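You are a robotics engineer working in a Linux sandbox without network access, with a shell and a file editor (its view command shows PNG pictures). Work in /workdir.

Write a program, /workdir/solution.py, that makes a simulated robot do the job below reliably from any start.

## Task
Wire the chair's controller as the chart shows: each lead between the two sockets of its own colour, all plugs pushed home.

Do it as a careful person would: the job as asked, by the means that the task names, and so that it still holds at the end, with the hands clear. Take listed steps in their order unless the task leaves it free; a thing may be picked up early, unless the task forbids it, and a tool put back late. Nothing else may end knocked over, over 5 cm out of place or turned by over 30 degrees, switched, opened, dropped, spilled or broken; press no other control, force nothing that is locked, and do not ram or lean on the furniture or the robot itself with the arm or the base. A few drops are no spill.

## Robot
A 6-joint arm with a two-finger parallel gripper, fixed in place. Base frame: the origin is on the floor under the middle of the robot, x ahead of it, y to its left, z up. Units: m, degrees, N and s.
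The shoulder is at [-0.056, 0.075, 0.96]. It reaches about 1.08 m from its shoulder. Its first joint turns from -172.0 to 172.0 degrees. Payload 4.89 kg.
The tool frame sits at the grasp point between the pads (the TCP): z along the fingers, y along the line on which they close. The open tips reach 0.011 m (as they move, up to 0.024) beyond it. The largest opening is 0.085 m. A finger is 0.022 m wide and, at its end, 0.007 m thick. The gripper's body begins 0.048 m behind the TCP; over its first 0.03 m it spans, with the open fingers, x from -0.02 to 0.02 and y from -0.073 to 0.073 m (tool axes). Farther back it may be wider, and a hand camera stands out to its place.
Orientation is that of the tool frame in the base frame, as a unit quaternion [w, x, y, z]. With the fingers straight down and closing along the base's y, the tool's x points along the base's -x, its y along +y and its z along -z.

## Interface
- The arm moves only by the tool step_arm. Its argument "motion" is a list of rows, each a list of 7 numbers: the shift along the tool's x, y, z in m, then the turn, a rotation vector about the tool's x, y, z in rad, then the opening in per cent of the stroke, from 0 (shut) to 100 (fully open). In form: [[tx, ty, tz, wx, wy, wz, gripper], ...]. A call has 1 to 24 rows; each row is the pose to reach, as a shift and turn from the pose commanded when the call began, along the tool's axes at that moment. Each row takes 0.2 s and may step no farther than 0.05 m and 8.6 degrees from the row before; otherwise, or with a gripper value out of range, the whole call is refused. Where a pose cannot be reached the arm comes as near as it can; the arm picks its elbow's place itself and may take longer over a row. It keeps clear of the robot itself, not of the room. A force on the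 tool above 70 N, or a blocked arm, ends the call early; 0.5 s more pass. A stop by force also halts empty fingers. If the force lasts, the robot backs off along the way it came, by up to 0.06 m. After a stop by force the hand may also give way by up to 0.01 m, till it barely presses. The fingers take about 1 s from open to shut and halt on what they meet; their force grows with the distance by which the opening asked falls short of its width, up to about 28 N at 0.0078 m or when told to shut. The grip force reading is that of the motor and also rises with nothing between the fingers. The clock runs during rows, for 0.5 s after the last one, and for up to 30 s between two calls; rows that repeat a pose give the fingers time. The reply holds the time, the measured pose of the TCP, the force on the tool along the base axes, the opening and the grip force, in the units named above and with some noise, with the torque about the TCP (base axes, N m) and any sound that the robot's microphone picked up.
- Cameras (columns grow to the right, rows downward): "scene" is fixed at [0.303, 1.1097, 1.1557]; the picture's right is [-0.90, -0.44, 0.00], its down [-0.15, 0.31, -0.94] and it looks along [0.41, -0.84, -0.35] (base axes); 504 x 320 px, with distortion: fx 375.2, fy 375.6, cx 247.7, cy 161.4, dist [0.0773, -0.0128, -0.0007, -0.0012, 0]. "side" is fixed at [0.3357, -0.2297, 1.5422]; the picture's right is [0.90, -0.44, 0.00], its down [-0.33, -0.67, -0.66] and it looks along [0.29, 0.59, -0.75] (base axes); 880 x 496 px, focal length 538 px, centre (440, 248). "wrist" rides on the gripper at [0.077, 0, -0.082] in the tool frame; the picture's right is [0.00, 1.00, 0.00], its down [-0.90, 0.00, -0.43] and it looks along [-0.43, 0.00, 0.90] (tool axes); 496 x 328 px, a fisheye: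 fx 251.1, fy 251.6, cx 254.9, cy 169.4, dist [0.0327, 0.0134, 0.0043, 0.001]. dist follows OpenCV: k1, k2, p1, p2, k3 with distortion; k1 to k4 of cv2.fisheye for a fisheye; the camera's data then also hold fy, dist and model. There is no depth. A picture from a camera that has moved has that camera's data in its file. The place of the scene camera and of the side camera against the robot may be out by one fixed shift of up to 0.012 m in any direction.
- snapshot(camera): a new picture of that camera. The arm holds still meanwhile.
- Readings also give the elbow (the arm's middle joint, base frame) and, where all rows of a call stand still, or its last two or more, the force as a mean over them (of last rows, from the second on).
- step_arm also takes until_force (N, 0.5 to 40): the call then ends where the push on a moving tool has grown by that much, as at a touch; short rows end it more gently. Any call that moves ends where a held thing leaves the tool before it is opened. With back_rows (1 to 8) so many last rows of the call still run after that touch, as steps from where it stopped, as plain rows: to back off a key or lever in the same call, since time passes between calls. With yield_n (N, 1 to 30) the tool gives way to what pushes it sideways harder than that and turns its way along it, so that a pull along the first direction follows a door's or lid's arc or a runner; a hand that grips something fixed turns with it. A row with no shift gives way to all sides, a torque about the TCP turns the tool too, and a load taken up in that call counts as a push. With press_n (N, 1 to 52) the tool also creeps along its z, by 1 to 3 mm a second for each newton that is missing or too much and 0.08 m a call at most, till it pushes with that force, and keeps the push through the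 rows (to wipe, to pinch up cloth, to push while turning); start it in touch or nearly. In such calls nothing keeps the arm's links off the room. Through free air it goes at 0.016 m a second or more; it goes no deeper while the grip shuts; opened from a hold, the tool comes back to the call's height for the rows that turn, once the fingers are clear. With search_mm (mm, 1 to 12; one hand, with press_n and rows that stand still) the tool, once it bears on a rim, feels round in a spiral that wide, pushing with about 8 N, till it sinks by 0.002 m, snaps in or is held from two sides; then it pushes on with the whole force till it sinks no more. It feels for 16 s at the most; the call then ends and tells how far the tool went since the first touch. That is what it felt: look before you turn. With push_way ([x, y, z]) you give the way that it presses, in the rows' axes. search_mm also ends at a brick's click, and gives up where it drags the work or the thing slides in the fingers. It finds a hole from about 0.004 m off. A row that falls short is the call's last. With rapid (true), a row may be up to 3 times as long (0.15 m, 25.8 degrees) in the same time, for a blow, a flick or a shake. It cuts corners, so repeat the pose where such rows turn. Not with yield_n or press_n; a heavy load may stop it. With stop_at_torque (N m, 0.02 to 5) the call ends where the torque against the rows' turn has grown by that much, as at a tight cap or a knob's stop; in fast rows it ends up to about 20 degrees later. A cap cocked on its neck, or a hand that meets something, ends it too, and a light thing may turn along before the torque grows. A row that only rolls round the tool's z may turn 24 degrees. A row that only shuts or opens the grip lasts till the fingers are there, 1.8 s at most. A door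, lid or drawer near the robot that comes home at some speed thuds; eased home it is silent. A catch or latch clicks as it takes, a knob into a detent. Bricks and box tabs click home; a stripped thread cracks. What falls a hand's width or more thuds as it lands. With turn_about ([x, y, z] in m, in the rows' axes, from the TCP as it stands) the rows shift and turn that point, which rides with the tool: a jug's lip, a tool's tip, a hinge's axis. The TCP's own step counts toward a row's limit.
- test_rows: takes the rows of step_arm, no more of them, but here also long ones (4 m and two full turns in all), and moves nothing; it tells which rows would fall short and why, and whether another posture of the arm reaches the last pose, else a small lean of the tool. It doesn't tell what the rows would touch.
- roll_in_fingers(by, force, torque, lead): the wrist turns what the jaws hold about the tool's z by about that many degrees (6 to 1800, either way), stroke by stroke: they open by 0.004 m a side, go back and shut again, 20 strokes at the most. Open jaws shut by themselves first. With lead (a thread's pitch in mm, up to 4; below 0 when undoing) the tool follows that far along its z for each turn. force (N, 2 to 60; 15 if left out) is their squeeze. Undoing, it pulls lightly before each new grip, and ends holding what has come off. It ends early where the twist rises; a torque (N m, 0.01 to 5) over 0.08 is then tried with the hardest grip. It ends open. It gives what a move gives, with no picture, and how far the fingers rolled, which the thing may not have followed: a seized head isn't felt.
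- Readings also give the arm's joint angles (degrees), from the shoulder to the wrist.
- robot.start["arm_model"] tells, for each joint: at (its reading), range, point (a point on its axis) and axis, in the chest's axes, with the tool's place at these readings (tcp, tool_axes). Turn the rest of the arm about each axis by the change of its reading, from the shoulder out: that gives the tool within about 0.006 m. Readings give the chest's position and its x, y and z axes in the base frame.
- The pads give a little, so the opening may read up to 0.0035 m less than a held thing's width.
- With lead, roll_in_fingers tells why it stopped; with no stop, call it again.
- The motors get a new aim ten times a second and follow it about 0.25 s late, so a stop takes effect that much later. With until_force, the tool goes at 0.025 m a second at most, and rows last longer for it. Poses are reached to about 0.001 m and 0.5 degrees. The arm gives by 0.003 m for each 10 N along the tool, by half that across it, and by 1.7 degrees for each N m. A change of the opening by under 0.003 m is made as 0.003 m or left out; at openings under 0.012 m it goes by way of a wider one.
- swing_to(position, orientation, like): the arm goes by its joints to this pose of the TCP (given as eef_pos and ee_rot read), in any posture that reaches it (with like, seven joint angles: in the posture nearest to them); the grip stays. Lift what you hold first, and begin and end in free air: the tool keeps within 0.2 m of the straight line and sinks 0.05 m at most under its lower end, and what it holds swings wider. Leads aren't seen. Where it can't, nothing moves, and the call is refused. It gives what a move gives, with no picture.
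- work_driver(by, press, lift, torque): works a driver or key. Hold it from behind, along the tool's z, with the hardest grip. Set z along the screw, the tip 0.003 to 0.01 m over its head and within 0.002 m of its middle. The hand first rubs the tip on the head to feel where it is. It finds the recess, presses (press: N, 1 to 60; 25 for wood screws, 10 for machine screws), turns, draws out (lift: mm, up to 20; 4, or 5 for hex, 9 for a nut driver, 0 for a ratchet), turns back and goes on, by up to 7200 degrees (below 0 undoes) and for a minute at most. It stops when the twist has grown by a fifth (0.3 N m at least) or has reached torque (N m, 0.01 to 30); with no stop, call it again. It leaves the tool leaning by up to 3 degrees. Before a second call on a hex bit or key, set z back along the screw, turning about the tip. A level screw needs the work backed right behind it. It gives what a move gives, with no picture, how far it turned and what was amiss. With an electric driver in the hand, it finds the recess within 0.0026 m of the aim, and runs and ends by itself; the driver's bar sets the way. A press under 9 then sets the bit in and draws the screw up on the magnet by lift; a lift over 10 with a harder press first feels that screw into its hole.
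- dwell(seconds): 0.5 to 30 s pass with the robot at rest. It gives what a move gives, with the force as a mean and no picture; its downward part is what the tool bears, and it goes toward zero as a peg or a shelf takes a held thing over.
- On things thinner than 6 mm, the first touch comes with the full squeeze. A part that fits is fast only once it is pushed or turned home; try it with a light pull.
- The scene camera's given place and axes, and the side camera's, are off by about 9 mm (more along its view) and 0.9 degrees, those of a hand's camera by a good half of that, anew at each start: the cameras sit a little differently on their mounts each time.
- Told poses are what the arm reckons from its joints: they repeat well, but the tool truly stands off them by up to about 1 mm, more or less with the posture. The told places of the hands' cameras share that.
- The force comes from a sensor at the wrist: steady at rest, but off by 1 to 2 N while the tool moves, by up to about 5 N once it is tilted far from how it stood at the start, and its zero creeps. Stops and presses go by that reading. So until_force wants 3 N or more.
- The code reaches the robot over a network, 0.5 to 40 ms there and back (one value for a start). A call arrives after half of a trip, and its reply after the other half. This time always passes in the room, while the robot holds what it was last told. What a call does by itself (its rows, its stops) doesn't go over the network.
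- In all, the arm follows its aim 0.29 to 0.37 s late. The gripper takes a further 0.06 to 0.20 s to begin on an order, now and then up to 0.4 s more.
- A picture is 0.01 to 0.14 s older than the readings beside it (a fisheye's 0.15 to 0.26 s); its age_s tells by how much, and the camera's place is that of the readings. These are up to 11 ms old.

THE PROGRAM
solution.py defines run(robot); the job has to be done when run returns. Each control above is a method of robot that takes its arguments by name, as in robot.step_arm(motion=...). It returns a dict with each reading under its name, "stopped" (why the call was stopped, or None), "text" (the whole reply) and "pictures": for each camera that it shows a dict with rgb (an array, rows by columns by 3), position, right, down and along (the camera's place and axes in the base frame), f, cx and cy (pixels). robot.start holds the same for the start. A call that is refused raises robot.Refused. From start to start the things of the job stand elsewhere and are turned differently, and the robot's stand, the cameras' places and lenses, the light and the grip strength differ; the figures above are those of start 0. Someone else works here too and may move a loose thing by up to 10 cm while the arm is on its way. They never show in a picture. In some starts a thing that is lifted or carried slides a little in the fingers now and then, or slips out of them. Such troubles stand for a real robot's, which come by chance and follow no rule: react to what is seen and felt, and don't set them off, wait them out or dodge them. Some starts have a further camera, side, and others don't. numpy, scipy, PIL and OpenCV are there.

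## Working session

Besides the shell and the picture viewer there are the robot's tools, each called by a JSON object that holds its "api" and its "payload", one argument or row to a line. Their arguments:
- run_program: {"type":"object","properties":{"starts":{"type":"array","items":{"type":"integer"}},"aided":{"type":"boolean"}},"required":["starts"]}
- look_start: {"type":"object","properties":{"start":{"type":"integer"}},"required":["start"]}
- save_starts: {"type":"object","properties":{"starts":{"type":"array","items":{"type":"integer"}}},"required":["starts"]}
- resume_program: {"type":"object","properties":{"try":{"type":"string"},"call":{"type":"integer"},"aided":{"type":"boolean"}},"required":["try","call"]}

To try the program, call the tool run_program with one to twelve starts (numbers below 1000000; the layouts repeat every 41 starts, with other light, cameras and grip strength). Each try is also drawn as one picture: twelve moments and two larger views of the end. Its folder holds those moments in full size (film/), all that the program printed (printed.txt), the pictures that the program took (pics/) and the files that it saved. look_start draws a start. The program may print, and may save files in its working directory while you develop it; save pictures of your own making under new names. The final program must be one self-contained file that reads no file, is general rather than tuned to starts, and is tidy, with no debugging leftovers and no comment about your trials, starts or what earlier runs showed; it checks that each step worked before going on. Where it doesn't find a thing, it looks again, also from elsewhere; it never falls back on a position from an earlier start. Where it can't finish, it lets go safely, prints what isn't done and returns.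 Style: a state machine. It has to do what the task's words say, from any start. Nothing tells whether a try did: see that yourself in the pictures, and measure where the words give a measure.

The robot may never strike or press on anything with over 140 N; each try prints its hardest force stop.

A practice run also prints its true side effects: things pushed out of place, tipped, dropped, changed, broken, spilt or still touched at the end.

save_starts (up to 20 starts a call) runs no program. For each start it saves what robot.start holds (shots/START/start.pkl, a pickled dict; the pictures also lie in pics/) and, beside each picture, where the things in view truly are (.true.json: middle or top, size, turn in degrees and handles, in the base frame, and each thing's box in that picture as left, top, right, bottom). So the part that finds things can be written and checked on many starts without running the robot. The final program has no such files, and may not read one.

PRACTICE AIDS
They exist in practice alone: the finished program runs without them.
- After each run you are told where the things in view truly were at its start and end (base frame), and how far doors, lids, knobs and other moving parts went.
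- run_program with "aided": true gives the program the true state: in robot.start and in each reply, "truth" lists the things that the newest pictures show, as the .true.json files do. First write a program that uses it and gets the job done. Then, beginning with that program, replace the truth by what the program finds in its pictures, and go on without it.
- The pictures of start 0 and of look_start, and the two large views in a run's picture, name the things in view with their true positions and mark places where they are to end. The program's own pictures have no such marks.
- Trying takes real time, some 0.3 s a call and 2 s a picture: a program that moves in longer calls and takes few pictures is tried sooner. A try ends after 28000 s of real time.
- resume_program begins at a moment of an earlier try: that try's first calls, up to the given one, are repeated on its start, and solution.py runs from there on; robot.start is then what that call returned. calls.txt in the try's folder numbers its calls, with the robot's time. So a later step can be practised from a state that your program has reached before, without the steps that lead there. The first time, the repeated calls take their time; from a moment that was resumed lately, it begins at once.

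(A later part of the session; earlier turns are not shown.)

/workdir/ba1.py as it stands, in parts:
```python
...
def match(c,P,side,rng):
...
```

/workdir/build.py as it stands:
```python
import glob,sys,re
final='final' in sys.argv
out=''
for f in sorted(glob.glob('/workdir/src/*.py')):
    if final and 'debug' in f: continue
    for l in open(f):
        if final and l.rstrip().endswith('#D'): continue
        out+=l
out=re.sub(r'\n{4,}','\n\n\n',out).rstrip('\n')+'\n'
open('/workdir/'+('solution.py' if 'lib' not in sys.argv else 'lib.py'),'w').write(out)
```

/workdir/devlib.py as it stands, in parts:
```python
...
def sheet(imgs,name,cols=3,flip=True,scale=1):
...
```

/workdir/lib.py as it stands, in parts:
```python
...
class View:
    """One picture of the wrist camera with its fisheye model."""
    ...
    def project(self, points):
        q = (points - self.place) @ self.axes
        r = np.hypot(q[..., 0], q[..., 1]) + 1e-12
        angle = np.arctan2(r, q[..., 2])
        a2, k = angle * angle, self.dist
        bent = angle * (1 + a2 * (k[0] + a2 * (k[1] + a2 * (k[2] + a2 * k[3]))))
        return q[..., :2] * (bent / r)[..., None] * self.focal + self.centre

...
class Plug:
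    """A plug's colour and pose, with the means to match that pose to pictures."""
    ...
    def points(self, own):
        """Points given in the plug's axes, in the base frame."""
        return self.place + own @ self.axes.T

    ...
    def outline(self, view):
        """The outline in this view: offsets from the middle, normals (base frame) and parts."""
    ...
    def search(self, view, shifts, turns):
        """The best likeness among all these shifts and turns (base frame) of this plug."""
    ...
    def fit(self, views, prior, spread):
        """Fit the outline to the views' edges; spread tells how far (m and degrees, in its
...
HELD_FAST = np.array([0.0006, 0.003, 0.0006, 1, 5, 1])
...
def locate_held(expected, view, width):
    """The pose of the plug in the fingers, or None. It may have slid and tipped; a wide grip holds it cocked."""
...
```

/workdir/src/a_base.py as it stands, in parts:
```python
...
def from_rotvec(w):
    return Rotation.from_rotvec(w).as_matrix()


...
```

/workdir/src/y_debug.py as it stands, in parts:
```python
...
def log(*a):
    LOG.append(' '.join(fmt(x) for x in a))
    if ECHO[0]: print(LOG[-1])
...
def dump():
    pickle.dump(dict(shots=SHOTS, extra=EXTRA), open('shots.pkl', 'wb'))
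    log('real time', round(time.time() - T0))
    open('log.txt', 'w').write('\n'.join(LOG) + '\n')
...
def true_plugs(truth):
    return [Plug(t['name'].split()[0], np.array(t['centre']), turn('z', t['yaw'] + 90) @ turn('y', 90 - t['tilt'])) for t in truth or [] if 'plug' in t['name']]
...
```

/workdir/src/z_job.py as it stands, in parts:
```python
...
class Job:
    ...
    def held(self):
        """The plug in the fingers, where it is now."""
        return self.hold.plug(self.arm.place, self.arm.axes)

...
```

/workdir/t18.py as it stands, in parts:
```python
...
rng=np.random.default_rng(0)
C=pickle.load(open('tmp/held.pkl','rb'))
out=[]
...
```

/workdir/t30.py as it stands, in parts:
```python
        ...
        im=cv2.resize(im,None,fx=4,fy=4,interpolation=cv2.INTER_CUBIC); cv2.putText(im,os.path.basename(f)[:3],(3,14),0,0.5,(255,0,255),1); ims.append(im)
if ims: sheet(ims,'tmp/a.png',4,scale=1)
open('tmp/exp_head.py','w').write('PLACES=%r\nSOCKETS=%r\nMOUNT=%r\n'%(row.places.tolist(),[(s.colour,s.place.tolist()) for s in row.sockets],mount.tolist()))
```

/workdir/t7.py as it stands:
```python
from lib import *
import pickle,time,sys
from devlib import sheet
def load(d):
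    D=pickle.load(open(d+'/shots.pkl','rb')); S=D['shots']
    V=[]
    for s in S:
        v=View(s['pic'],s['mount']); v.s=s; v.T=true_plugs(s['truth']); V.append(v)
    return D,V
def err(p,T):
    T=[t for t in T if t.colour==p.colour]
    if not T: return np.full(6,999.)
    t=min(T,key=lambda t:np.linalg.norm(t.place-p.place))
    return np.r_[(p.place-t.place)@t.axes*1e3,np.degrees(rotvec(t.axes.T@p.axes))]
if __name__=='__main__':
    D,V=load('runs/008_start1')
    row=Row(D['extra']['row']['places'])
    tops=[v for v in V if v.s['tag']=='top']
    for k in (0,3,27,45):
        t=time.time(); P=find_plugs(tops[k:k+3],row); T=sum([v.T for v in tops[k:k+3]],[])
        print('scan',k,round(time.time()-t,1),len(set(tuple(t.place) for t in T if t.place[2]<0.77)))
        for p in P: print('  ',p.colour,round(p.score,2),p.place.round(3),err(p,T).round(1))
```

```bash
cd /workdir && cat > t33.py <<'EOF'
# outcome of first probes by gap; and in-hand errors
import re,glob,sys,numpy as np
R=[]
for d in sorted(glob.glob('runs/0[234]*')):
    try: L=open(d+'/log.txt').read().split('\n')
    except: continue
    if any('DROPPED' in l for l in L): stress=1
    else: stress=0
    lean=0; col=''; hand=None; n=0
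    for i,l in enumerate(L):
        m=re.search(r"# chosen (\w+)",l)
        if m: col=m.group(1); n=0
        m=re.search(r"# grasp .*'lean': (\d+)",l)
        if m: lean=int(m.group(1))
        m=re.search(r"# in hand ([\d.]+) \[(.*?)\] \[(.*?)\] err \[(.*?)\]\[(.*?)\]",l)
        if m: hand=[float(m.group(1))]+[float(x) for k in (2,3,4,5) for x in m.group(k).split()]
        m=re.search(r"# probe gap ([-\d.]+) (\w+)",l)
        if m:
            n+=1
            if n>1 or not hand: continue
            g=float(m.group(1)); ok=m.group(2)=='True'
            for l2 in L[i+1:i+14]:
                if 'push gap' in l2 and 'True' in l2: ok=True
                if 'STATE withdraw' in l2 or 'STATE release' in l2 or 'STATE lost' in l2: break
            R.append((g,ok,lean,col,hand,d,stress))
print(len(R))
for lo,hi in((-9,4.5),(4.5,6),(6,7),(7,8),(8,8.8),(8.8,30)):
    s=[r for r in R if lo<r[0]<=hi]; print(lo,hi,len(s),'ok',sum(r[1] for r in s))
for lean in sorted(set(r[2] for r in R)):
    s=[r for r in R if r[2]==lean]; print('lean',lean,len(s),'bad',sum(not r[1] for r in s))
for r in R:
    if not r[1]: print(r[5][5:],r[3],'L',r[2],'gap',round(r[0],1),'sc',round(r[4][0],2),'moved',np.round(r[4][1:4],1),round(r[4][5]),'err',r[4][7:10],r[4][10:13],'S'*r[6])
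EOF
python3 t33.py
```

```text
1043
-9 4.5 744 ok 709
4.5 6 38 ok 28
6 7 49 ok 37
7 8 24 ok 13
8 8.8 42 ok 28
8.8 30 146 ok 0
lean 14 4 bad 3
lean 20 910 bad 174
lean 26 25 bad 0
lean 32 10 bad 1
lean 37 31 bad 8
lean 41 38 bad 23
lean 44 25 bad 19
020_start47 yellow L 20 gap 10.6 sc 0.93 moved [-0.3  1.1 -0.5] 3 err [-0.6, 0.4, 1.0] [0.0, -0.0, -0.6] 
020_start52 yellow L 14 gap 9.3 sc 0.97 moved [ 0.5 -1.1  0.7] 0 err [-0.2, -1.0, -0.3] [-0.3, 0.1, 0.2] 
020_start52 green L 20 gap 9.2 sc 0.87 moved [ 0.1 -0.9  0.2] 1 err [0.6, -0.6, -0.2] [0.2, -0.3, -0.1] 
020_start52 white L 20 gap 11.7 sc 0.75 moved [-0.5 -1.1 -0.8] -1 err [-3.0, -1.1, 1.2] [-0.0, 1.3, -0.3] 
020_start53 yellow L 20 gap 9.0 sc 0.95 moved [0.  0.1 0.1] 0 err [0.2, -0.5, 0.4] [0.2, -0.3, -0.7] 
020_start53 yellow L 20 gap 10.0 sc 0.97 moved [0.4 0.4 0.7] -1 err [-1.2, -0.0, 0.1] [0.0, 0.1, -0.4] 
020_start53 green L 20 gap 9.1 sc 0.75 moved [0.4 0.2 0.7] 0 err [0.0, 0.1, 0.3] [-0.2, 0.4, -0.1] 
020_start53 white L 20 gap 9.2 sc 0.67 moved [0.  0.3 0. ] 0 err [-0.4, -0.0, 0.4] [0.2, -0.1, -0.1] 
020_start54 yellow L 20 gap 10.4 sc 0.97 moved [0.2 0.5 0.4] 0 err [0.9, 0.7, 1.2] [0.2, 0.4, 0.3] 
021_start55 red L 20 gap 9.0 sc 0.93 moved [ 0.3 -0.6  0.5] 1 err [0.2, -0.3, 2.8] [-0.1, -0.2, 0.4] 
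021_start55 blue L 20 gap 11.0 sc 0.98 moved [-0.1 -0.8 -0.2] -3 err [-1.8, -0.1, 4.4] [0.2, 1.3, 0.3] 
021_start55 yellow L 20 gap 9.6 sc 0.9 moved [ 0.  -0.7  0.1] -1 err [0.5, 0.2, 2.5] [0.1, -0.4, 0.1] 
021_start59 yellow L 20 gap 9.6 sc 0.96 moved [0.2 0.1 0.3] 0 err [-0.1, 0.2, 0.6] [-0.4, -0.2, -0.5] 
021_start82 yellow L 20 gap 9.1 sc 0.94 moved [-0.1  1.1 -0.1] 0 err [-0.3, 1.1, 0.3] [0.2, 0.1, -0.2] 
021_start82 green L 20 gap 8.9 sc 0.79 moved [0.1 1.4 0.4] 0 err [-0.1, 1.0, 0.5] [-0.4, 0.3, 0.2] 
021_start82 white L 20 gap 12.1 sc 0.68 moved [-0.1  1.1 -0.4] -1 err [-2.2, 1.0, 2.0] [-0.1, 1.1, 0.2] 
021_start83 white L 20 gap 9.4 sc 0.72 moved [0.4 0.8 0.6] 0 err [-0.4, 0.5, 0.2] [-0.0, 0.3, 0.1] 
021_start84 white L 41 gap 11.1 sc 0.77 moved [-0.4  0.1  1.8] -3 err [-1.1, 0.3, 1.7] [0.1, -3.4, 0.2] 
021_start85 white L 20 gap 10.0 sc 0.72 moved [0. 0. 0.] -1 err [-0.6, -0.3, 0.5] [-0.0, 0.2, 0.1] 
022_start87 red L 20 gap 9.8 sc 0.91 moved [ 0.4 -0.1  0.6] 0 err [0.8, -1.1, -0.8] [-0.2, 0.5, -0.2] 
022_start89 green L 20 gap 11.2 sc 0.93 moved [-0.9  0.4  0. ] -20 err [-1.9, 1.4, 2.1] [-0.5, 1.3, 1.0] 
022_start89 green L 20 gap 9.2 sc 0.79 moved [0.2 0.2 0.3] 0 err [0.1, 0.5, -1.1] [0.1, 0.2, -0.7] 
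022_start90 yellow L 20 gap 9.1 sc 0.9 moved [-0.   0.6 -0. ] -1 err [-0.4, 0.9, -0.4] [0.2, -0.1, -0.1] 
022_start90 white L 20 gap 9.4 sc 0.73 moved [0.1 0.6 0.2] -1 err [-0.8, 0.7, 0.9] [0.0, -0.3, -0.1] 
022_start91 yellow L 20 gap 9.3 sc 0.97 moved [0.1 0.3 0.4] -1 err [-1.2, 0.2, -0.5] [0.1, 0.1, -0.1] 
022_start91 white L 20 gap 9.4 sc 0.7 moved [0.1 0.1 0.1] -1 err [-0.7, 0.2, 0.2] [0.3, 0.5, 0.1] 
022_start91 white L 20 gap 9.1 sc 0.67 moved [0.  0.1 0.1] 0 err [-0.8, 0.9, 0.1] [0.1, 0.2, -0.6] 
022_start92 red L 20 gap 10.0 sc 0.91 moved [0.4 1.  0.6] 0 err [-0.3, 1.7, 0.7] [0.1, 0.6, -0.2] 
022_start93 yellow L 14 gap 12.7 sc 0.94 moved [ 0.3 -1.3  0.1] -1 err [-3.0, -1.6, 2.3] [-0.1, 2.3, -0.2] 
022_start93 green L 20 gap 11.6 sc 0.91 moved [ 0.  -1.4 -0.1] 0 err [-1.8, -1.7, 0.9] [-0.0, 0.9, 0.1] 
022_start94 yellow L 20 gap 9.6 sc 0.92 moved [0.1 0.1 0.2] -3 err [1.1, -0.3, 1.5] [-0.2, -0.6, 0.0] 
022_start94 yellow L 20 gap 9.5 sc 0.92 moved [ 0.1 -0.5  0.2] -1 err [1.2, -0.5, 1.1] [-0.0, -0.6, 0.2] 
022_start94 red L 20 gap 9.1 sc 0.93 moved [-0.  -0.2 -0. ] 0 err [1.9, 0.7, 0.7] [-0.0, -0.3, -0.2] 
022_start94 red L 20 gap 9.4 sc 0.92 moved [ 0.  -0.1  0.2] -2 err [1.3, 0.0, 1.4] [0.1, -0.5, -0.3] 
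022_start94 green L 20 gap 10.7 sc 0.9 moved [-0.4 -0.1 -0.9] 3 err [0.4, 0.6, 1.7] [0.3, 0.1, 0.1] 
022_start94 white L 20 gap 9.2 sc 0.75 moved [-0.1 -0.1 -0.1] -2 err [1.4, -0.0, 1.0] [0.4, -0.5, -0.3] 
022_start95 white L 20 gap 9.1 sc 0.76 moved [ 0.1 -0.1  0.2] -1 err [0.9, -0.4, 0.2] [-0.3, -0.0, -0.0] 
023_start100 red L 41 gap 11.1 sc 0.77 moved [-0.  -0.  -0.5] -2 err [-2.1, -0.6, 2.4] [0.3, -2.0, -4.2] S
023_start101 blue L 20 gap 7.7 sc 0.94 moved [-0.  -0.2  0.1] -5 err [1.4, 0.6, -1.0] [0.0, 0.2, 0.9] S
023_start101 blue L 20 gap 8.9 sc 0.82 moved [0.1 0.4 0.2] 2 err [0.8, 2.4, -0.5] [-0.1, 0.1, 4.9] S
023_start97 white L 20 gap 10.1 sc 0.69 moved [ 0.8 -1.1 -2.6] 1 err [1.2, 1.2, 1.1] [3.8, 0.3, -178.5] S
023_start98 yellow L 20 gap 13.0 sc 0.91 moved [2.4 0.3 2.7] 2 err [-4.7, 0.8, 1.9] [-0.4, 1.1, -0.3] S
023_start98 red L 20 gap 9.1 sc 0.92 moved [ 0.1 -0.   0.1] 0 err [-0.2, 0.1, -0.5] [0.3, -0.4, -0.3] S
023_start99 white L 20 gap 12.3 sc 0.68 moved [-0.2 -2.2 -0.5] 0 err [2.7, 1.4, 2.4] [-1.9, 0.4, -180.0] S
023_start99 green L 20 gap 11.3 sc 0.83 moved [ 0.  -1.6 -0.1] 3 err [-1.3, -1.4, 1.8] [0.1, 1.9, 0.4] S
025_start125 red L 20 gap 9.2 sc 0.91 moved [ 0.3 -0.3  0.5] -1 err [1.6, -1.6, 2.2] [-0.1, -0.6, -0.2] S
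025_start126 white L 20 gap 9.4 sc 0.78 moved [-0.2 -0.4 -0.3] 0 err [-0.6, 0.1, 0.3] [-0.0, -0.4, 0.1] S
025_start128 red L 20 gap 10.7 sc 0.93 moved [ 0.   0.6 -0.1] 0 err [-2.0, -0.4, 1.3] [0.1, 2.1, -0.1] S
025_start128 white L 32 gap 9.3 sc 0.8 moved [0.2 0.8 0.8] 0 err [-0.4, 0.2, 0.2] [-0.3, 0.0, -0.2] S
025_start129 white L 20 gap 8.9 sc 0.69 moved [0.3 0.5 0.5] -1 err [0.4, 0.9, 1.1] [-0.1, 0.6, 0.2] S
025_start130 yellow L 20 gap 9.9 sc 0.91 moved [0.  0.3 0.1] -1 err [0.2, 0.2, 0.9] [0.2, 0.2, -0.2] S
026_start131 green L 20 gap 9.2 sc 0.98 moved [ 0.3 -0.6  0.6] 0 err [0.3, -1.0, 0.6] [-0.0, 0.4, -0.4] 
026_start131 green L 20 gap 9.8 sc 0.92 moved [ 0.3 -0.7  0.6] 0 err [0.5, -1.3, 0.5] [-0.2, -0.7, -0.5] 
026_start131 red L 20 gap 9.0 sc 0.91 moved [ 0.4 -0.5  0.7] 0 err [1.5, -1.2, -0.3] [0.5, -0.3, -0.1] 
026_start133 yellow L 20 gap 9.4 sc 0.94 moved [0.  0.4 0.3] -1 err [0.2, 0.4, -0.5] [-0.2, 0.1, 0.1] 
026_start134 green L 20 gap 9.2 sc 0.97 moved [ 0.4 -0.3  0.7] 0 err [0.2, -0.5, -0.6] [0.2, -0.2, 0.0] 
026_start134 white L 20 gap 11.1 sc 0.7 moved [-0.3 -0.3 -0.6] -1 err [-3.1, 0.6, 2.1] [0.1, 0.5, 0.3] 
026_start135 white L 20 gap 9.6 sc 0.78 moved [0.3 0.5 0.4] -1 err [0.5, 0.0, 0.4] [0.1, -0.8, -0.3] 
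026_start136 yellow L 20 gap 9.0 sc 0.94 moved [-0.3 -0.8 -0.3] -1 err [0.6, -0.9, 0.7] [0.1, 0.0, -0.2] 
026_start136 yellow L 20 gap 9.5 sc 0.95 moved [-0.  -0.9  0.1] 0 err [-0.1, -1.2, 0.8] [0.2, 0.1, -0.1] 
026_start136 red L 20 gap 9.0 sc 0.9 moved [ 0.1 -0.9  0.2] 0 err [0.4, -0.9, 0.6] [0.0, -0.2, -0.2] 
026_start137 white L 20 gap 9.5 sc 0.73 moved [-0.1  0.4  0. ] -1 err [1.2, 0.7, 0.5] [0.1, 0.4, -0.1] 
026_start138 red L 20 gap 10.1 sc 0.94 moved [0.3 0.5 0.4] 0 err [1.2, 0.8, 0.3] [-0.2, -0.1, -0.4] 
026_start138 red L 20 gap 10.0 sc 0.92 moved [0.6 0.8 0.8] 0 err [1.0, 0.8, 0.8] [-0.0, 0.2, -0.2] 
026_start138 blue L 20 gap 9.1 sc 0.92 moved [0.1 0.5 0.1] 0 err [1.3, 0.1, 0.3] [-0.5, -1.0, -0.3] 
026_start138 blue L 20 gap 10.7 sc 0.88 moved [0.4 0.2 0.5] 0 err [0.8, 0.5, 0.6] [0.2, -0.8, -0.1] 
026_start139 red L 20 gap 9.4 sc 0.94 moved [ 0.1 -0.4  0.2] -1 err [1.1, -0.5, 0.2] [-0.1, -0.4, -0.1] 
026_start140 blue L 20 gap 10.3 sc 0.94 moved [ 0.4 -0.4  0.6] -1 err [-0.2, -0.5, 0.3] [-0.1, 0.2, -0.1] 
027_start141 red L 37 gap 12.0 sc 0.76 moved [-0.1  0.4  0.2] -4 err [-2.5, -3.1, 2.9] [-0.9, -4.5, -6.2] S
027_start141 yellow L 20 gap 10.1 sc 0.92 moved [-0.4 -0.2 -0.8] 0 err [-0.2, -0.3, 0.2] [-3.2, 0.4, 0.3] S
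027_start142 red L 20 gap 9.2 sc 0.96 moved [0.2 0.6 0.2] 1 err [0.2, 1.2, -0.9] [0.1, 0.7, -0.3] S
027_start142 green L 20 gap 10.1 sc 0.99 moved [0.1 0.7 0. ] 1 err [-0.9, 1.1, -0.3] [-0.4, 0.6, 0.0] S
027_start142 blue L 37 gap 9.2 sc 0.9 moved [0.1 0.6 0.5] -1 err [0.7, 0.4, -0.7] [-0.1, -0.3, 0.3] S
027_start164 yellow L 20 gap 9.1 sc 0.91 moved [0.2 0.8 0.3] 1 err [-0.3, -0.1, 1.0] [-1.4, 0.3, 179.7] S
027_start164 green L 20 gap 9.2 sc 0.84 moved [0.  0.8 0. ] 1 err [0.7, 0.7, 1.1] [-0.1, 0.5, -0.0] S
027_start166 red L 20 gap 9.2 sc 0.94 moved [ 0.2 -0.1  0.3] 0 err [1.4, -0.2, 2.4] [0.2, -0.2, -0.3] S
027_start166 yellow L 20 gap 9.1 sc 0.91 moved [0.1 0.2 0.2] 0 err [0.9, 0.0, 2.3] [0.2, -0.3, 0.0] S
027_start166 yellow L 20 gap 8.9 sc 0.91 moved [ 0.1 -0.2  0.2] -1 err [0.4, -0.3, 2.4] [0.1, -0.5, 0.1] S
027_start179 yellow L 20 gap 11.5 sc 0.94 moved [ 0.2 -0.4  0.1] 0 err [-1.5, 0.2, 1.6] [-0.3, 0.6, 0.4] S
027_start179 yellow L 20 gap 9.7 sc 0.92 moved [ 0.2 -0.5  0.4] 0 err [0.2, -0.6, 0.7] [-0.1, -0.4, 0.0] S
027_start179 red L 20 gap 9.5 sc 0.94 moved [ 0.  -0.7  0. ] -3 err [0.4, -0.8, -0.2] [-0.1, -0.7, -0.5] S
027_start179 blue L 20 gap 9.8 sc 0.94 moved [ 0.4 -0.3  0.5] 0 err [0.6, 0.4, 0.4] [-0.1, -0.2, 0.1] S
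031_start175 yellow L 14 gap 9.0 sc 0.96 moved [0.2 0.4 0.4] 0 err [0.3, 0.5, -0.1] [-0.2, -0.2, 0.2] 
031_start175 yellow L 20 gap 9.3 sc 0.92 moved [0.1 0.1 0.3] -1 err [0.8, 0.5, -0.7] [0.2, 0.2, -0.3] 
031_start175 red L 20 gap 7.7 sc 0.93 moved [0.  0.3 0.1] -1 err [0.5, 0.2, -0.6] [-0.1, -0.6, -0.1] 
031_start175 red L 20 gap 8.2 sc 0.91 moved [0.5 0.4 0.8] 0 err [-0.4, 0.9, -0.5] [0.1, 0.2, 0.3] 
031_start175 green L 20 gap 8.0 sc 0.71 moved [0.2 0.6 0.5] -1 err [0.0, 0.4, -1.1] [0.2, -1.1, 0.1] 
031_start175 green L 20 gap 8.6 sc 0.85 moved [0.3 0.3 0.5] -1 err [0.8, 0.6, -0.7] [0.1, -0.4, 0.2] 
031_start175 white L 20 gap 7.8 sc 0.67 moved [0.  0.8 0.1] 0 err [-0.6, 0.9, -0.1] [-0.2, 0.4, -0.2] 
031_start175 blue L 20 gap 9.7 sc 0.93 moved [0.3 0.6 0.6] 0 err [0.7, 0.1, -1.0] [-0.0, -0.5, 0.4] 
031_start175 blue L 20 gap 8.2 sc 0.94 moved [0.3 0.4 0.5] 0 err [1.1, 0.1, -0.5] [-0.1, -0.5, -0.0] 
031_start64 red L 20 gap 7.7 sc 0.9 moved [0.2 0.1 0.3] 1 err [0.0, 0.3, -0.2] [0.1, 0.8, -0.4] 
031_start64 red L 20 gap 8.3 sc 0.9 moved [ 0.  -0.1  0.1] 0 err [0.0, -0.0, -0.5] [-0.2, 0.6, -0.1] 
031_start64 yellow L 20 gap 8.0 sc 0.92 moved [ 0.1 -0.   0.2] 0 err [-0.6, -0.3, 0.1] [-0.1, 0.3, 0.1] 
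031_start64 yellow L 20 gap 8.7 sc 0.9 moved [ 0.3 -0.1  0.5] 0 err [-0.8, 0.1, -0.2] [-0.0, 0.4, 0.3] 
031_start64 white L 20 gap 9.3 sc 0.79 moved [ 0.  -0.   0.1] 0 err [-0.1, 0.4, -0.4] [-0.2, -0.7, 0.1] 
031_start64 white L 20 gap 8.6 sc 0.77 moved [-0.1 -0.2 -0.1] 0 err [-0.5, -0.6, -0.3] [0.0, -0.2, 0.4] 
031_start64 blue L 20 gap 8.1 sc 0.94 moved [ 0.1 -0.4  0.2] 2 err [-0.3, -0.3, -0.7] [0.0, 0.8, -0.1] 
031_start64 green L 20 gap 8.2 sc 0.96 moved [0.2 0.1 0.4] 2 err [1.1, 0.2, -1.2] [0.1, -0.1, 0.0] 
033_start105 yellow L 41 gap 4.4 sc 0.92 moved [0.1 1.3 0.4] -2 err [-0.3, 1.6, -0.1] [-0.0, 1.4, -0.0] 
033_start105 yellow L 41 gap 15.2 sc 0.91 moved [-0.1  1.1 -0.4] -1 err [-4.9, 1.0, 2.4] [-0.1, 0.8, -0.2] 
033_start105 yellow L 20 gap 9.7 sc 0.93 moved [0.3 1.  0.5] 0 err [-1.0, 1.4, -0.1] [-0.2, 0.5, 0.1] 
033_start105 yellow L 20 gap 8.9 sc 0.88 moved [0.2 1.1 0.3] 0 err [-0.1, 1.5, -0.1] [0.3, -0.2, -0.1] 
033_start105 white L 41 gap 5.3 sc 0.88 moved [0.  1.4 0.2] -1 err [0.1, 0.8, -0.5] [0.3, -0.6, -1.0] 
033_start105 white L 41 gap 5.6 sc 0.87 moved [0.1 0.9 0.5] -1 err [-0.6, 1.7, 0.4] [-0.0, -0.4, -0.1] 
033_start105 white L 20 gap 9.0 sc 0.73 moved [0.2 0.9 0.4] -1 err [-0.5, 1.5, -0.3] [0.2, 0.1, -0.3] 
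033_start105 white L 20 gap 9.1 sc 0.76 moved [0.1 1.4 0.3] -1 err [-0.3, 1.2, 0.0] [0.1, 0.3, 0.2] 
033_start105 blue L 44 gap 8.5 sc 0.76 moved [0.1 0.9 0.4] 1 err [0.4, 0.8, -0.2] [-0.1, 0.8, -0.8] 
033_start105 green L 41 gap 9.5 sc 0.91 moved [0.3 1.2 1. ] 0 err [-0.1, 1.2, 0.3] [0.0, -0.1, -0.3] 
033_start175 red L 41 gap 3.6 sc 0.9 moved [-0.   0.5 -0.1] 0 err [0.0, 0.7, -0.6] [0.1, 0.2, 0.2] 
033_start175 red L 41 gap 4.5 sc 0.74 moved [-0.   0.4  0.2] 1 err [-0.3, 1.0, -0.4] [-0.3, 1.8, -0.1] 
033_start175 green L 41 gap 9.6 sc 0.83 moved [-0.6  0.5 -2.3] 9 err [0.0, 0.5, -3.6] [0.1, 7.4, -0.1] 
033_start175 green L 41 gap 9.8 sc 0.83 moved [-0.7  0.5 -3. ] 8 err [-0.1, 0.4, -3.4] [-0.2, 8.4, -0.2] 
033_start175 white L 41 gap 9.9 sc 0.67 moved [0.1 0.5 0.4] -1 err [-0.2, 0.2, 0.3] [-0.1, -0.3, -0.1] 
033_start175 blue L 41 gap 5.1 sc 0.72 moved [0.  0.4 0.3] 0 err [-0.6, -0.2, -0.0] [-0.0, 0.0, -0.2] 
033_start175 green L 37 gap 8.6 sc 0.84 moved [ 0.7  0.6 -4.5] 11 err [0.6, 0.3, -5.2] [0.1, 11.1, -0.1] 
033_start177 red L 41 gap 3.6 sc 0.85 moved [0.1 0.4 0.4] -2 err [1.0, 0.1, 0.3] [0.2, -1.7, 0.2] 
033_start177 red L 41 gap 4.9 sc 0.93 moved [0.1 0.2 0.3] -1 err [-0.3, 0.6, 0.1] [0.1, -0.5, -0.1] 
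033_start177 green L 41 gap 6.0 sc 0.76 moved [-0.2  0.5 -4.9] -5 err [-0.9, 1.0, 0.1] [-0.2, 1.2, -0.8] 
033_start177 green L 41 gap 4.7 sc 0.92 moved [0.1 0.3 0.5] 0 err [0.1, 0.4, -0.0] [-0.2, -0.1, 0.1] 
033_start177 white L 41 gap 9.2 sc 0.76 moved [0.1 0.2 0.7] -3 err [0.1, 0.5, 0.3] [-0.0, -2.9, -0.3] 
033_start177 white L 41 gap 4.2 sc 0.8 moved [0.1 0.3 0.4] 0 err [-0.3, 1.0, 0.2] [-0.3, -0.2, 0.8] 
033_start177 blue L 41 gap 5.2 sc 0.77 moved [ 0.   0.4 -0. ] -1 err [-1.0, 0.5, -1.2] [0.0, 3.4, 0.0] 
033_start177 blue L 41 gap 4.1 sc 0.91 moved [0.1 0.4 0.4] -1 err [1.1, -0.0, -0.1] [-0.0, -1.0, -0.3] 
034_start146 yellow L 20 gap 8.9 sc 0.89 moved [0.5 0.9 0.7] 0 err [-0.3, 0.8, -0.1] [-0.4, 0.4, 0.2] 
034_start187 yellow L 20 gap 9.6 sc 0.95 moved [0.  0.4 0. ] 0 err [0.4, 0.1, 1.7] [-0.1, 0.4, 0.1] 
034_start187 yellow L 20 gap 9.7 sc 0.93 moved [0.2 0.5 0.2] 0 err [-0.4, 1.2, 1.1] [-0.1, 0.7, 0.1] 
034_start228 white L 20 gap 9.2 sc 0.79 moved [0.2 0.4 0.2] 0 err [0.1, 0.6, 0.0] [0.1, -0.2, -0.1] 
035_start205 green L 20 gap 3.8 sc 0.98 moved [-0.   0.2 -0. ] 0 err [0.6, 0.2, 0.3] [0.1, -0.9, -0.1] 
035_start205 yellow L 20 gap 4.4 sc 0.95 moved [0.1 0.2 0.2] 0 err [0.0, 0.2, 0.9] [0.1, -0.1, 0.1] 
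035_start205 yellow L 20 gap 2.2 sc 0.93 moved [0.1 0.3 0.1] 0 err [0.3, -0.3, 1.1] [-0.1, 0.8, -0.1] 
035_start205 red L 20 gap 3.7 sc 0.93 moved [-0.   0.3  0. ] -1 err [0.8, 0.1, 0.3] [-0.1, -0.7, 0.1] 
035_start205 red L 20 gap 3.7 sc 0.92 moved [-0.   0.1  0.1] 0 err [0.9, 0.3, 0.4] [-0.1, 0.1, -0.2] 
035_start205 blue L 20 gap 3.8 sc 0.96 moved [0.1 0.  0.3] 1 err [1.4, 0.0, 1.0] [-0.0, -0.3, -0.1] 
035_start205 blue L 37 gap 3.9 sc 0.9 moved [0.1 0.2 0.3] 0 err [1.1, -0.4, 0.9] [-0.2, 0.7, 0.0] 
035_start205 blue L 41 gap 3.8 sc 0.83 moved [0.1 0.4 0.1] -1 err [1.0, 0.2, 0.6] [0.0, 0.3, -0.0] 
035_start205 blue L 37 gap 6.3 sc 0.87 moved [ 0.1 -0.2  0.4] 1 err [0.5, -0.4, 1.2] [0.2, 0.6, -0.2] 
035_start205 blue L 37 gap 8.2 sc 0.84 moved [0.2 0.  1.2] -2 err [1.7, 0.3, 1.8] [-0.4, -3.4, 0.0] 
035_start205 blue L 37 gap 3.3 sc 0.87 moved [0.2 0.2 0.6] 1 err [1.1, 0.4, 0.7] [0.2, 0.5, 0.3] 
035_start205 white L 20 gap 4.3 sc 0.75 moved [-0.3 -0.  -0.3] -2 err [0.4, 0.2, 1.0] [-0.1, -0.5, -0.0] 
035_start205 white L 20 gap 9.8 sc 0.81 moved [ 0.1 -0.   0.1] 0 err [-0.2, -0.2, 1.5] [0.2, -0.3, -0.3] 
035_start205 green L 20 gap 3.7 sc 0.99 moved [0.2 0.3 0.5] 1 err [1.3, 0.6, 0.7] [0.0, 0.1, -0.3] 
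035_start205 yellow L 20 gap 2.3 sc 0.94 moved [0.  0.1 0.1] 0 err [0.3, -0.2, 0.5] [-0.3, -0.2, 0.1] 
035_start269 red L 20 gap 6.7 sc 0.94 moved [ 0.3 -0.   0.4] 0 err [-0.8, -0.6, 0.1] [-0.4, 0.4, -0.3] 
035_start269 red L 20 gap 6.6 sc 0.93 moved [ 0.1 -0.6  0.1] 0 err [-0.3, -0.3, -0.7] [-0.3, -0.2, 0.1] 
035_start269 red L 20 gap 6.5 sc 0.91 moved [ 0.2 -0.4  0.3] 0 err [-0.0, -0.4, 0.1] [0.0, -0.6, -0.2] 
035_start269 red L 20 gap 4.3 sc 0.9 moved [ 0.2 -0.4  0.3] 0 err [-0.4, -0.3, -0.0] [0.1, -0.4, 0.2] 
035_start269 yellow L 20 gap 2.8 sc 0.94 moved [-0.1 -0.4 -0. ] 0 err [0.5, -0.7, -0.3] [-0.4, 0.4, -0.0] 
035_start269 yellow L 20 gap 4.3 sc 0.92 moved [ 0.2 -0.4  0.2] 0 err [-0.9, -0.1, -0.2] [-0.0, -0.0, -0.0] 
035_start269 yellow L 20 gap 3.6 sc 0.89 moved [ 0.  -0.2  0.1] -1 err [-0.1, -0.1, -0.1] [0.1, 0.1, 0.9] 
035_start269 white L 20 gap 9.6 sc 0.69 moved [ 0.1 -0.2  0.2] -1 err [-0.9, -0.6, 0.3] [-0.2, -0.1, 0.1] 
035_start269 white L 20 gap 3.3 sc 0.73 moved [-0.1 -0.3 -0. ] -1 err [0.1, -0.5, -0.4] [0.3, -0.7, 0.7] 
035_start269 blue L 20 gap 1.7 sc 0.94 moved [ 0.2 -0.   0.2] 0 err [0.4, -0.3, -0.8] [0.1, -0.9, 0.1] 
035_start269 blue L 44 gap 6.3 sc 0.68 moved [ 0.1 -0.2  0.4] -1 err [-0.5, -0.1, -0.4] [0.0, -0.7, -1.0] 
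035_start269 blue L 44 gap 6.3 sc 0.68 moved [ 0.  -0.2  0.2] 2 err [-0.6, -0.2, -0.5] [0.2, 1.0, -0.1] 
035_start269 blue L 44 gap 5.8 sc 0.67 moved [ 0.  -0.5  0.2] 1 err [0.0, -0.2, 0.2] [-0.1, 1.1, 0.1] 
035_start269 blue L 44 gap 6.0 sc 0.71 moved [ 0.  -0.3  0.1] 1 err [-0.3, -0.5, -0.4] [-0.1, 0.6, -0.4] 
035_start269 blue L 44 gap 6.2 sc 0.67 moved [ 0.  -0.3  0.2] 1 err [-0.3, -0.7, -0.7] [-0.1, 1.3, -0.1] 
035_start269 green L 20 gap 2.3 sc 0.85 moved [ 0.3 -0.2  0.5] 1 err [1.7, 0.1, -1.3] [-0.1, -1.1, -0.3] 
035_start269 green L 20 gap 2.3 sc 0.95 moved [-0.2 -0.4 -0.2] -1 err [1.5, -0.8, -1.9] [-0.1, -0.9, 0.1] 
035_start269 blue L 44 gap 6.5 sc 0.68 moved [ 0.  -0.4  0.4] -1 err [-0.9, -1.0, 0.6] [0.2, -1.0, -0.2] 
035_start269 blue L 44 gap 3.9 sc 0.66 moved [-0.   0.2  0. ] 2 err [0.1, 0.0, -0.9] [-0.0, 2.1, -0.5] 
035_start269 blue L 44 gap 4.7 sc 0.69 moved [ 0.  -0.1  0.1] 1 err [-1.1, -0.2, -0.3] [0.2, 1.3, 0.3] 
036_start310 red L 20 gap 4.1 sc 0.96 moved [ 0.1 -0.3  0.2] 0 err [-0.6, -0.4, -0.4] [0.2, 0.3, -0.2] 
036_start310 red L 20 gap 6.6 sc 0.9 moved [ 0.2 -0.4  0.4] -1 err [-0.3, -0.8, -0.0] [0.3, -0.3, -0.1] 
036_start310 yellow L 20 gap 2.3 sc 0.97 moved [ 0.1 -0.5  0.2] 0 err [-0.5, -0.5, 0.6] [-0.0, 0.1, 0.4] 
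036_start310 white L 20 gap 7.0 sc 0.67 moved [ 0.1 -0.4  0.2] -1 err [-1.1, -0.8, -0.2] [-0.1, 0.4, -0.2] 
036_start310 green L 20 gap 1.7 sc 0.76 moved [ 0.2 -0.4  0.4] 0 err [-0.5, -0.4, -1.0] [0.1, -0.3, -0.1] 
036_start310 white L 20 gap 1.7 sc 0.65 moved [ 0.1 -0.1  0.2] -1 err [-0.3, -0.5, -0.3] [0.2, 0.2, 0.4] 
036_start310 yellow L 20 gap 9.8 sc 0.92 moved [ 0.2 -0.4  0.3] 0 err [0.2, -0.8, -0.7] [0.1, -0.6, -0.1] 
036_start310 blue L 20 gap 7.1 sc 0.96 moved [ 0.1 -0.7  0.2] 0 err [-0.7, -1.1, -0.2] [0.0, -0.0, 0.0] 
036_start310 blue L 44 gap 3.8 sc 0.76 moved [ 0.1 -0.2  0.4] 0 err [0.8, -1.0, 0.1] [0.6, 0.2, -0.8] 
036_start310 white L 37 gap 2.6 sc 0.7 moved [ 0.  -0.3  0. ] -1 err [-1.5, -0.6, 0.6] [0.1, -0.6, -0.0] 
036_start310 blue L 44 gap 7.2 sc 0.83 moved [ 0.1 -0.3  0.4] 0 err [-1.4, -0.8, -0.2] [-0.1, -0.4, 0.1] 
036_start310 blue L 44 gap 6.8 sc 0.78 moved [ 0.  -0.6  0.1] 0 err [-0.2, -0.8, 0.3] [-0.0, -0.4, -0.0] 
036_start310 blue L 20 gap 3.5 sc 0.89 moved [ 1.  -0.5  2. ] 17 err [2.1, -0.4, -0.6] [-0.1, 0.4, 0.1] 
036_start310 blue L 20 gap 3.7 sc 0.96 moved [ 0.3 -0.4  0.6] 1 err [0.0, -0.5, -0.0] [0.1, 0.7, -0.2] 
036_start310 blue L 44 gap 7.0 sc 0.71 moved [ 0.1 -0.7  0.1] 1 err [-0.3, -1.2, -0.5] [0.1, 0.7, -0.8] 
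036_start310 blue L 44 gap 8.7 sc 0.83 moved [ 0.  -0.6 -0.1] 0 err [-0.4, -0.9, -0.2] [0.2, -0.1, -0.3] 
036_start310 blue L 44 gap 7.5 sc 0.69 moved [0.  0.1 0.1] -1 err [-1.7, 0.1, 0.3] [0.2, -0.7, -0.3] 
036_start310 blue L 44 gap 7.3 sc 0.69 moved [ 0.1 -0.4  0.3] 0 err [-1.1, -0.4, 0.1] [0.0, -0.1, -0.2] 
036_start310 blue L 44 gap 6.4 sc 0.69 moved [ 0.  -0.4  0. ] 1 err [-1.0, -0.9, -0.5] [0.1, 1.3, -0.8] 
036_start310 green L 20 gap 3.7 sc 0.84 moved [ 0.2 -0.3  0.3] -1 err [-0.4, -0.6, -0.4] [0.2, -0.1, 0.0] 
037_start103 white L 20 gap 9.0 sc 0.77 moved [-0.3  0.9 -0.3] 0 err [0.6, 0.8, 0.4] [-0.1, -0.7, -0.7] 
037_start220 yellow L 20 gap 9.7 sc 0.94 moved [0.1 0.1 0.1] 0 err [1.1, 0.6, -0.1] [0.0, -0.6, -0.1] 
037_start220 red L 20 gap 9.8 sc 0.95 moved [0.3 0.4 0.4] 1 err [0.6, 0.1, 0.1] [-0.0, 0.4, -0.4] 
037_start62 white L 20 gap 9.6 sc 0.83 moved [0.1 0.5 0.3] -1 err [-0.6, -0.7, -0.4] [-0.2, -0.2, -0.0] 
037_start62 green L 20 gap 9.0 sc 0.98 moved [0.2 0.6 0.3] -1 err [0.0, 0.1, -1.1] [0.1, -0.9, -0.4] 
037_start62 green L 20 gap 10.3 sc 0.77 moved [-0.1  0.8 -0.4] 4 err [-1.1, -0.1, -0.0] [0.2, 0.9, -0.1] 
039_start144 green L 20 gap 9.0 sc 0.94 moved [ 0.3 -0.8  0.4] 1 err [-0.5, -1.0, 0.7] [0.0, 0.3, -0.0] 
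039_start210 yellow L 20 gap 10.5 sc 0.98 moved [-1.5  0.4 -0.2] -14 err [-1.6, 0.1, 2.2] [0.1, 0.3, 0.2] 
039_start210 red L 20 gap 9.3 sc 0.96 moved [0.1 0.6 0.2] 0 err [0.5, 0.3, 0.1] [-0.1, 0.2, -0.8] 
039_start223 white L 20 gap 9.7 sc 0.67 moved [-0.3  0.2 -0.3] -1 err [-0.0, -0.0, -0.5] [0.2, -0.3, -0.2] 
039_start261 white L 20 gap 10.2 sc 0.78 moved [0.1 0.1 0.3] 0 err [0.4, 1.2, 1.8] [0.1, -0.4, -0.2] 
039_start261 yellow L 20 gap 9.6 sc 0.95 moved [0.2 0.4 0.3] 0 err [1.1, 1.0, 1.2] [-0.1, -0.0, 0.3] 
039_start261 yellow L 20 gap 9.3 sc 0.94 moved [ 0.3 -0.1  0.6] 0 err [1.2, 0.6, 1.1] [-0.1, 0.1, 0.1] 
039_start261 red L 20 gap 8.8 sc 0.94 moved [0.1 0.1 0.3] 0 err [0.7, 1.6, 1.6] [-0.2, -0.4, -0.0] 
039_start261 blue L 20 gap 10.1 sc 0.94 moved [ 0.4 -0.1  0.7] 0 err [-0.2, 1.2, 1.4] [0.2, -0.1, 0.2] 
040_start185 white L 20 gap 10.0 sc 0.78 moved [ 0.  -0.1  0.3] 0 err [-0.2, -0.1, 0.4] [0.2, -0.2, 0.0] 
040_start185 green L 20 gap 9.4 sc 0.96 moved [ 0.1 -0.   0.2] -1 err [0.5, 0.2, -0.3] [0.3, -0.9, 0.1] 
040_start226 yellow L 20 gap 9.9 sc 0.92 moved [-0.1 -0.3 -0.1] 0 err [0.6, -0.6, 0.2] [0.2, -0.2, 0.1] 
040_start250 blue L 20 gap 9.4 sc 0.9 moved [ 0.3 -1.   0.5] 0 err [1.3, -0.7, 0.2] [0.1, -0.1, -0.1] 
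040_start250 white L 20 gap 9.3 sc 0.72 moved [ 0.1 -1.2  0.2] 0 err [1.0, -1.5, 0.1] [-0.1, -0.2, 0.0] 
040_start264 yellow L 20 gap 9.8 sc 0.92 moved [-0.1 -0.8 -0.1] 0 err [-1.3, -0.6, 0.7] [-0.1, -0.3, -0.1] 
040_start302 yellow L 20 gap 8.9 sc 0.96 moved [0.1 1.5 0.2] 0 err [0.8, 1.3, 0.9] [-0.2, 0.4, 0.1] 
040_start302 red L 20 gap 9.1 sc 0.9 moved [0.2 1.4 0.3] 0 err [0.3, 1.5, 0.7] [-0.1, -0.6, -0.1] 
040_start302 red L 20 gap 9.1 sc 0.93 moved [0.2 1.5 0.2] 0 err [0.3, 1.4, 0.3] [0.0, -0.2, -0.0] 
040_start302 green L 20 gap 9.5 sc 0.88 moved [0.5 1.5 0.8] 0 err [-0.2, 1.6, 0.4] [0.1, -0.1, -0.3] 
041_start351 white L 20 gap 9.1 sc 0.67 moved [ 0.1 -0.3  0.3] -1 err [0.4, -0.4, 0.4] [0.2, -0.9, 0.0] S
041_start351 green L 20 gap 9.1 sc 0.96 moved [ 0.  -0.4 -0. ] 1 err [-1.6, 0.5, 0.5] [-0.2, 0.2, 0.2] S
041_start61 white L 20 gap 10.7 sc 0.75 moved [-2.   0.5 -0. ] -13 err [-1.1, 0.5, 1.2] [0.0, 1.5, 1.1] S
041_start61 white L 20 gap 9.4 sc 0.72 moved [0.3 0.7 0.5] 0 err [0.3, 0.6, 0.1] [-0.1, -0.2, 0.1] S
041_start63 white L 20 gap 10.3 sc 0.82 moved [-1.7  1.2 -0.9] -8 err [-1.2, 1.4, 3.8] [0.1, 0.5, -0.1] S
043_start33 white L 20 gap 9.0 sc 0.72 moved [0.2 0.1 0.4] -1 err [0.5, -0.5, -0.1] [0.1, -1.0, 0.2] 
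045_start115 red L 20 gap 9.0 sc 0.92 moved [0.1 0.4 0. ] -1 err [-0.5, 0.0, 0.6] [0.1, -0.9, -0.1] 
045_start115 white L 20 gap 10.0 sc 0.69 moved [-0.1  0.1 -0.1] -1 err [-0.1, -0.1, 1.0] [0.1, -0.8, -0.2] 
045_start410 white L 20 gap 10.0 sc 0.67 moved [0.4 0.9 0.7] 0 err [-0.8, 0.2, -0.0] [0.2, 0.1, -0.1] 
045_start425 red L 20 gap 8.9 sc 0.93 moved [ 0.1 -0.7  0.1] 0 err [0.4, -1.0, 1.0] [0.2, 0.1, -0.1] 
045_start425 red L 20 gap 9.3 sc 0.95 moved [ 0.3 -0.3  0.4] 0 err [-0.5, -1.6, 0.8] [-0.2, -0.4, -0.4] 
045_start425 blue L 20 gap 9.0 sc 0.96 moved [ 0.1 -0.3  0.2] 0 err [0.1, -0.8, 1.0] [0.1, -0.3, 0.3] 
045_start428 white L 20 gap 8.8 sc 0.75 moved [ 0.4 -1.1  0.7] 0 err [-0.4, -1.0, -0.6] [-0.4, -0.5, 0.1] 
045_start428 white L 20 gap 9.7 sc 0.64 moved [ 0.5 -1.1  0.8] 0 err [-0.9, -0.9, -0.0] [-0.2, 0.9, 0.0] 
045_start428 yellow L 20 gap 12.2 sc 0.91 moved [-0.1 -0.9 -0.3] 0 err [-2.6, -1.2, 0.8] [0.3, 0.9, -0.3] 
045_start433 yellow L 20 gap 8.9 sc 0.91 moved [0.3 0.6 0.6] 0 err [0.3, 1.1, 0.2] [0.2, -0.5, -0.1] 
045_start433 blue L 44 gap 11.1 sc 0.67 moved [-2.4  0.8 -1.8] 21 err [-1.4, 0.7, -2.5] [0.6, 19.7, -1.1] 
045_start74 red L 20 gap 9.6 sc 0.93 moved [0.3 0.9 0.5] 0 err [-0.6, 0.8, -0.9] [0.1, 0.4, 0.2] 
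045_start74 green L 44 gap 8.5 sc 0.79 moved [ 0.1  1.  -2.1] 7 err [0.6, 0.7, -3.4] [0.2, 7.2, 0.1] 
045_start74 green L 41 gap 9.7 sc 0.74 moved [0.  0.7 0.2] 2 err [0.6, -1.2, -2.0] [0.4, -0.3, -180.0] 
```

```bash
cd /workdir && python3 build.py lib && cat > t34.py <<'EOF'
# cache of all 'held' looks with truth and the expected pose
from t7 import *
import glob,re
out=[]
for d in sorted(glob.glob('runs/0[234]*')):
    try: L=open(d+'/log.txt').read().split('\n'); D=pickle.load(open(d+'/shots.pkl','rb'))
    except Exception: continue
    S=D['shots']; k=None; col=None; n=0; lean=0
    for l in L:
        m=re.search(r"# chosen (\w+)",l)
        if m: col=m.group(1); n=0
        m=re.search(r"# grasp .*'lean': (\d+)",l)
        if m: lean=int(m.group(1))
        m=re.match(r"\s+look (\d+) held",l)
        if m: k=int(m.group(1))
        m=re.search(r"# in hand ([\d.]+) \[(.*?)\] \[(.*?)\] err \[(.*?)\]\[(.*?)\]",l)
        if m:
            n+=1; s=S[k]
            mv,rot,e,er=(np.array(m.group(i).split(),float) for i in (2,3,4,5))
            T=[t for t in true_plugs(s['truth']) if t.colour==col]
            t=min(T,key=lambda t:np.linalg.norm(t.place-s['place']))
            seen=Plug(col,t.place+t.axes@e/1e3,t.axes@from_rotvec(np.radians(er)),'held')
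            ax=seen.axes@from_rotvec(np.radians(rot)).T
            out.append(dict(d=d[5:],k=k,n=n,lean=lean,col=col,pic=s['pic'],mount=s['mount'],width=s['width'],true=(t.place,t.axes),exp=(seen.place-ax@mv/1e3,ax),place=s['place'],axes=s['axes']))
pickle.dump(out,open('tmp/held.pkl','wb')); print(len(out))
EOF
python3 t34.py; cat > t35.py <<'EOF'
from t7 import *
H=pickle.load(open('tmp/held.pkl','rb'))
def nose_err(p,t):
    a=p.points(np.array([0.02,0,0])); b=t[0]+0.02*t[1][:,0]
    return (a-b)*1e3
def crop(h,v,plugs):
    c=v.project(h['exp'][0]).round().astype(int); R=45; Z=4
    im=cv2.resize(np.clip(v.image[c[1]-R:c[1]+R,c[0]-R:c[0]+R]*1.3,0,255).astype(np.uint8),None,fx=Z,fy=Z,interpolation=cv2.INTER_CUBIC)
    for p,col in plugs:
        o,_,_=p.outline(v)
        for q in (v.project(p.place+o)-(c-R)+0.5)*Z: cv2.circle(im,tuple(q.astype(int)),1,col,-1)
    cv2.putText(im,'%s %d L%d'%(h['d'],h['k'],h['lean']),(3,14),0,0.45,(255,255,0),1); return im
if __name__=='__main__':
    ims=[]; rows=[]
    for h in H:
        if h['n']>1 or h['lean']<32: continue
        v=View(h['pic'],h['mount']); e=Plug(h['col'],*h['exp'],'held'); s=locate_held(e,v,h['width'])
        ee=nose_err(e,h['true']); es=nose_err(s,h['true']) if s else np.full(3,99)
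        rows.append((abs(ee[2]),abs(es[2])))
        if abs(es[2])>2 or abs(es[0])>2.5:
            print(h['d'],h['k'],h['col'],h['lean'],'exp',ee.round(1),'seen',es.round(1),s and round(s.score,2),round(e.fit([v],e,HELD_FAST).score,2))
            ims.append(crop(h,v,[(e,(255,0,255))]+([(s,(255,255,0))] if s else [])))
    print(len(rows),(np.array(rows)>2).sum(0)); sheet(ims[:12],'tmp/a.png',4,scale=1)
EOF
python3 t35.py
```

```text
1278
021_start84 88 white 41 exp [-0.7  0.3 -0.1] seen [-1.2  0.4  2.9] 0.77 0.7
023_start100 45 red 41 exp [-2.  -2.2  2.8] seen [-2.  -2.2  3.2] 0.78 0.77
025_start125 49 green 37 exp [ 0.9 -1.2  1.7] seen [ 1.1 -1.8  2.4] 0.93 0.93
025_start125 122 white 32 exp [ 1.2 -1.1  3.4] seen [ 0.9 -1.5  2.6] 0.91 0.91
027_start141 45 red 37 exp [-1.9 -5.9  3.1] seen [-2.  -5.5  4.5] 0.77 0.79
033_start105 65 yellow 41 exp [-4.9 -0.1  2. ] seen [-3.8  1.   0.8] 0.87 0.69
033_start175 56 green 41 exp [ 0.6 -0.1 -0.9] seen [-0.2  0.4 -6.1] 0.83 0.7
033_start175 71 green 41 exp [ 0.6 -0.2 -0.4] seen [-0.3  0.3 -6.4] 0.82 0.59
033_start175 138 green 37 exp [-0.1 -0.4 -0.6] seen [ 0.1  0.3 -9. ] 0.83 0.58
033_start177 115 blue 41 exp [-0.9  0.2 -2.9] seen [-0.8  0.5 -2.5] 0.77 0.77
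035_start205 217 blue 37 exp [1.6 0.3 0.9] seen [1.7 0.3 3. ] 0.84 0.88
036_start310 415 blue 44 exp [-1.2 -0.3 -0.8] seen [ 0.6 -0.9  5.8] 0.75 0.7
043_start33 76 yellow 32 exp [ 3.6 -0.5 -0.5] seen [ 3.3 -0.2 -0.5] 0.71 0.71
045_start433 82 blue 44 exp [ 0.9 -0.6 -0.4] seen [-2.4  0.2 -9.4] 0.67 0.62
045_start74 109 green 44 exp [ 0.5 -0.3 -1.4] seen [ 0.5  0.7 -5.9] 0.79 0.56
045_start74 187 green 41 exp [39.3  0.5 -2.9] seen [39.3  1.3 -3.5] 0.74 0.74
105 [ 7 14]
```

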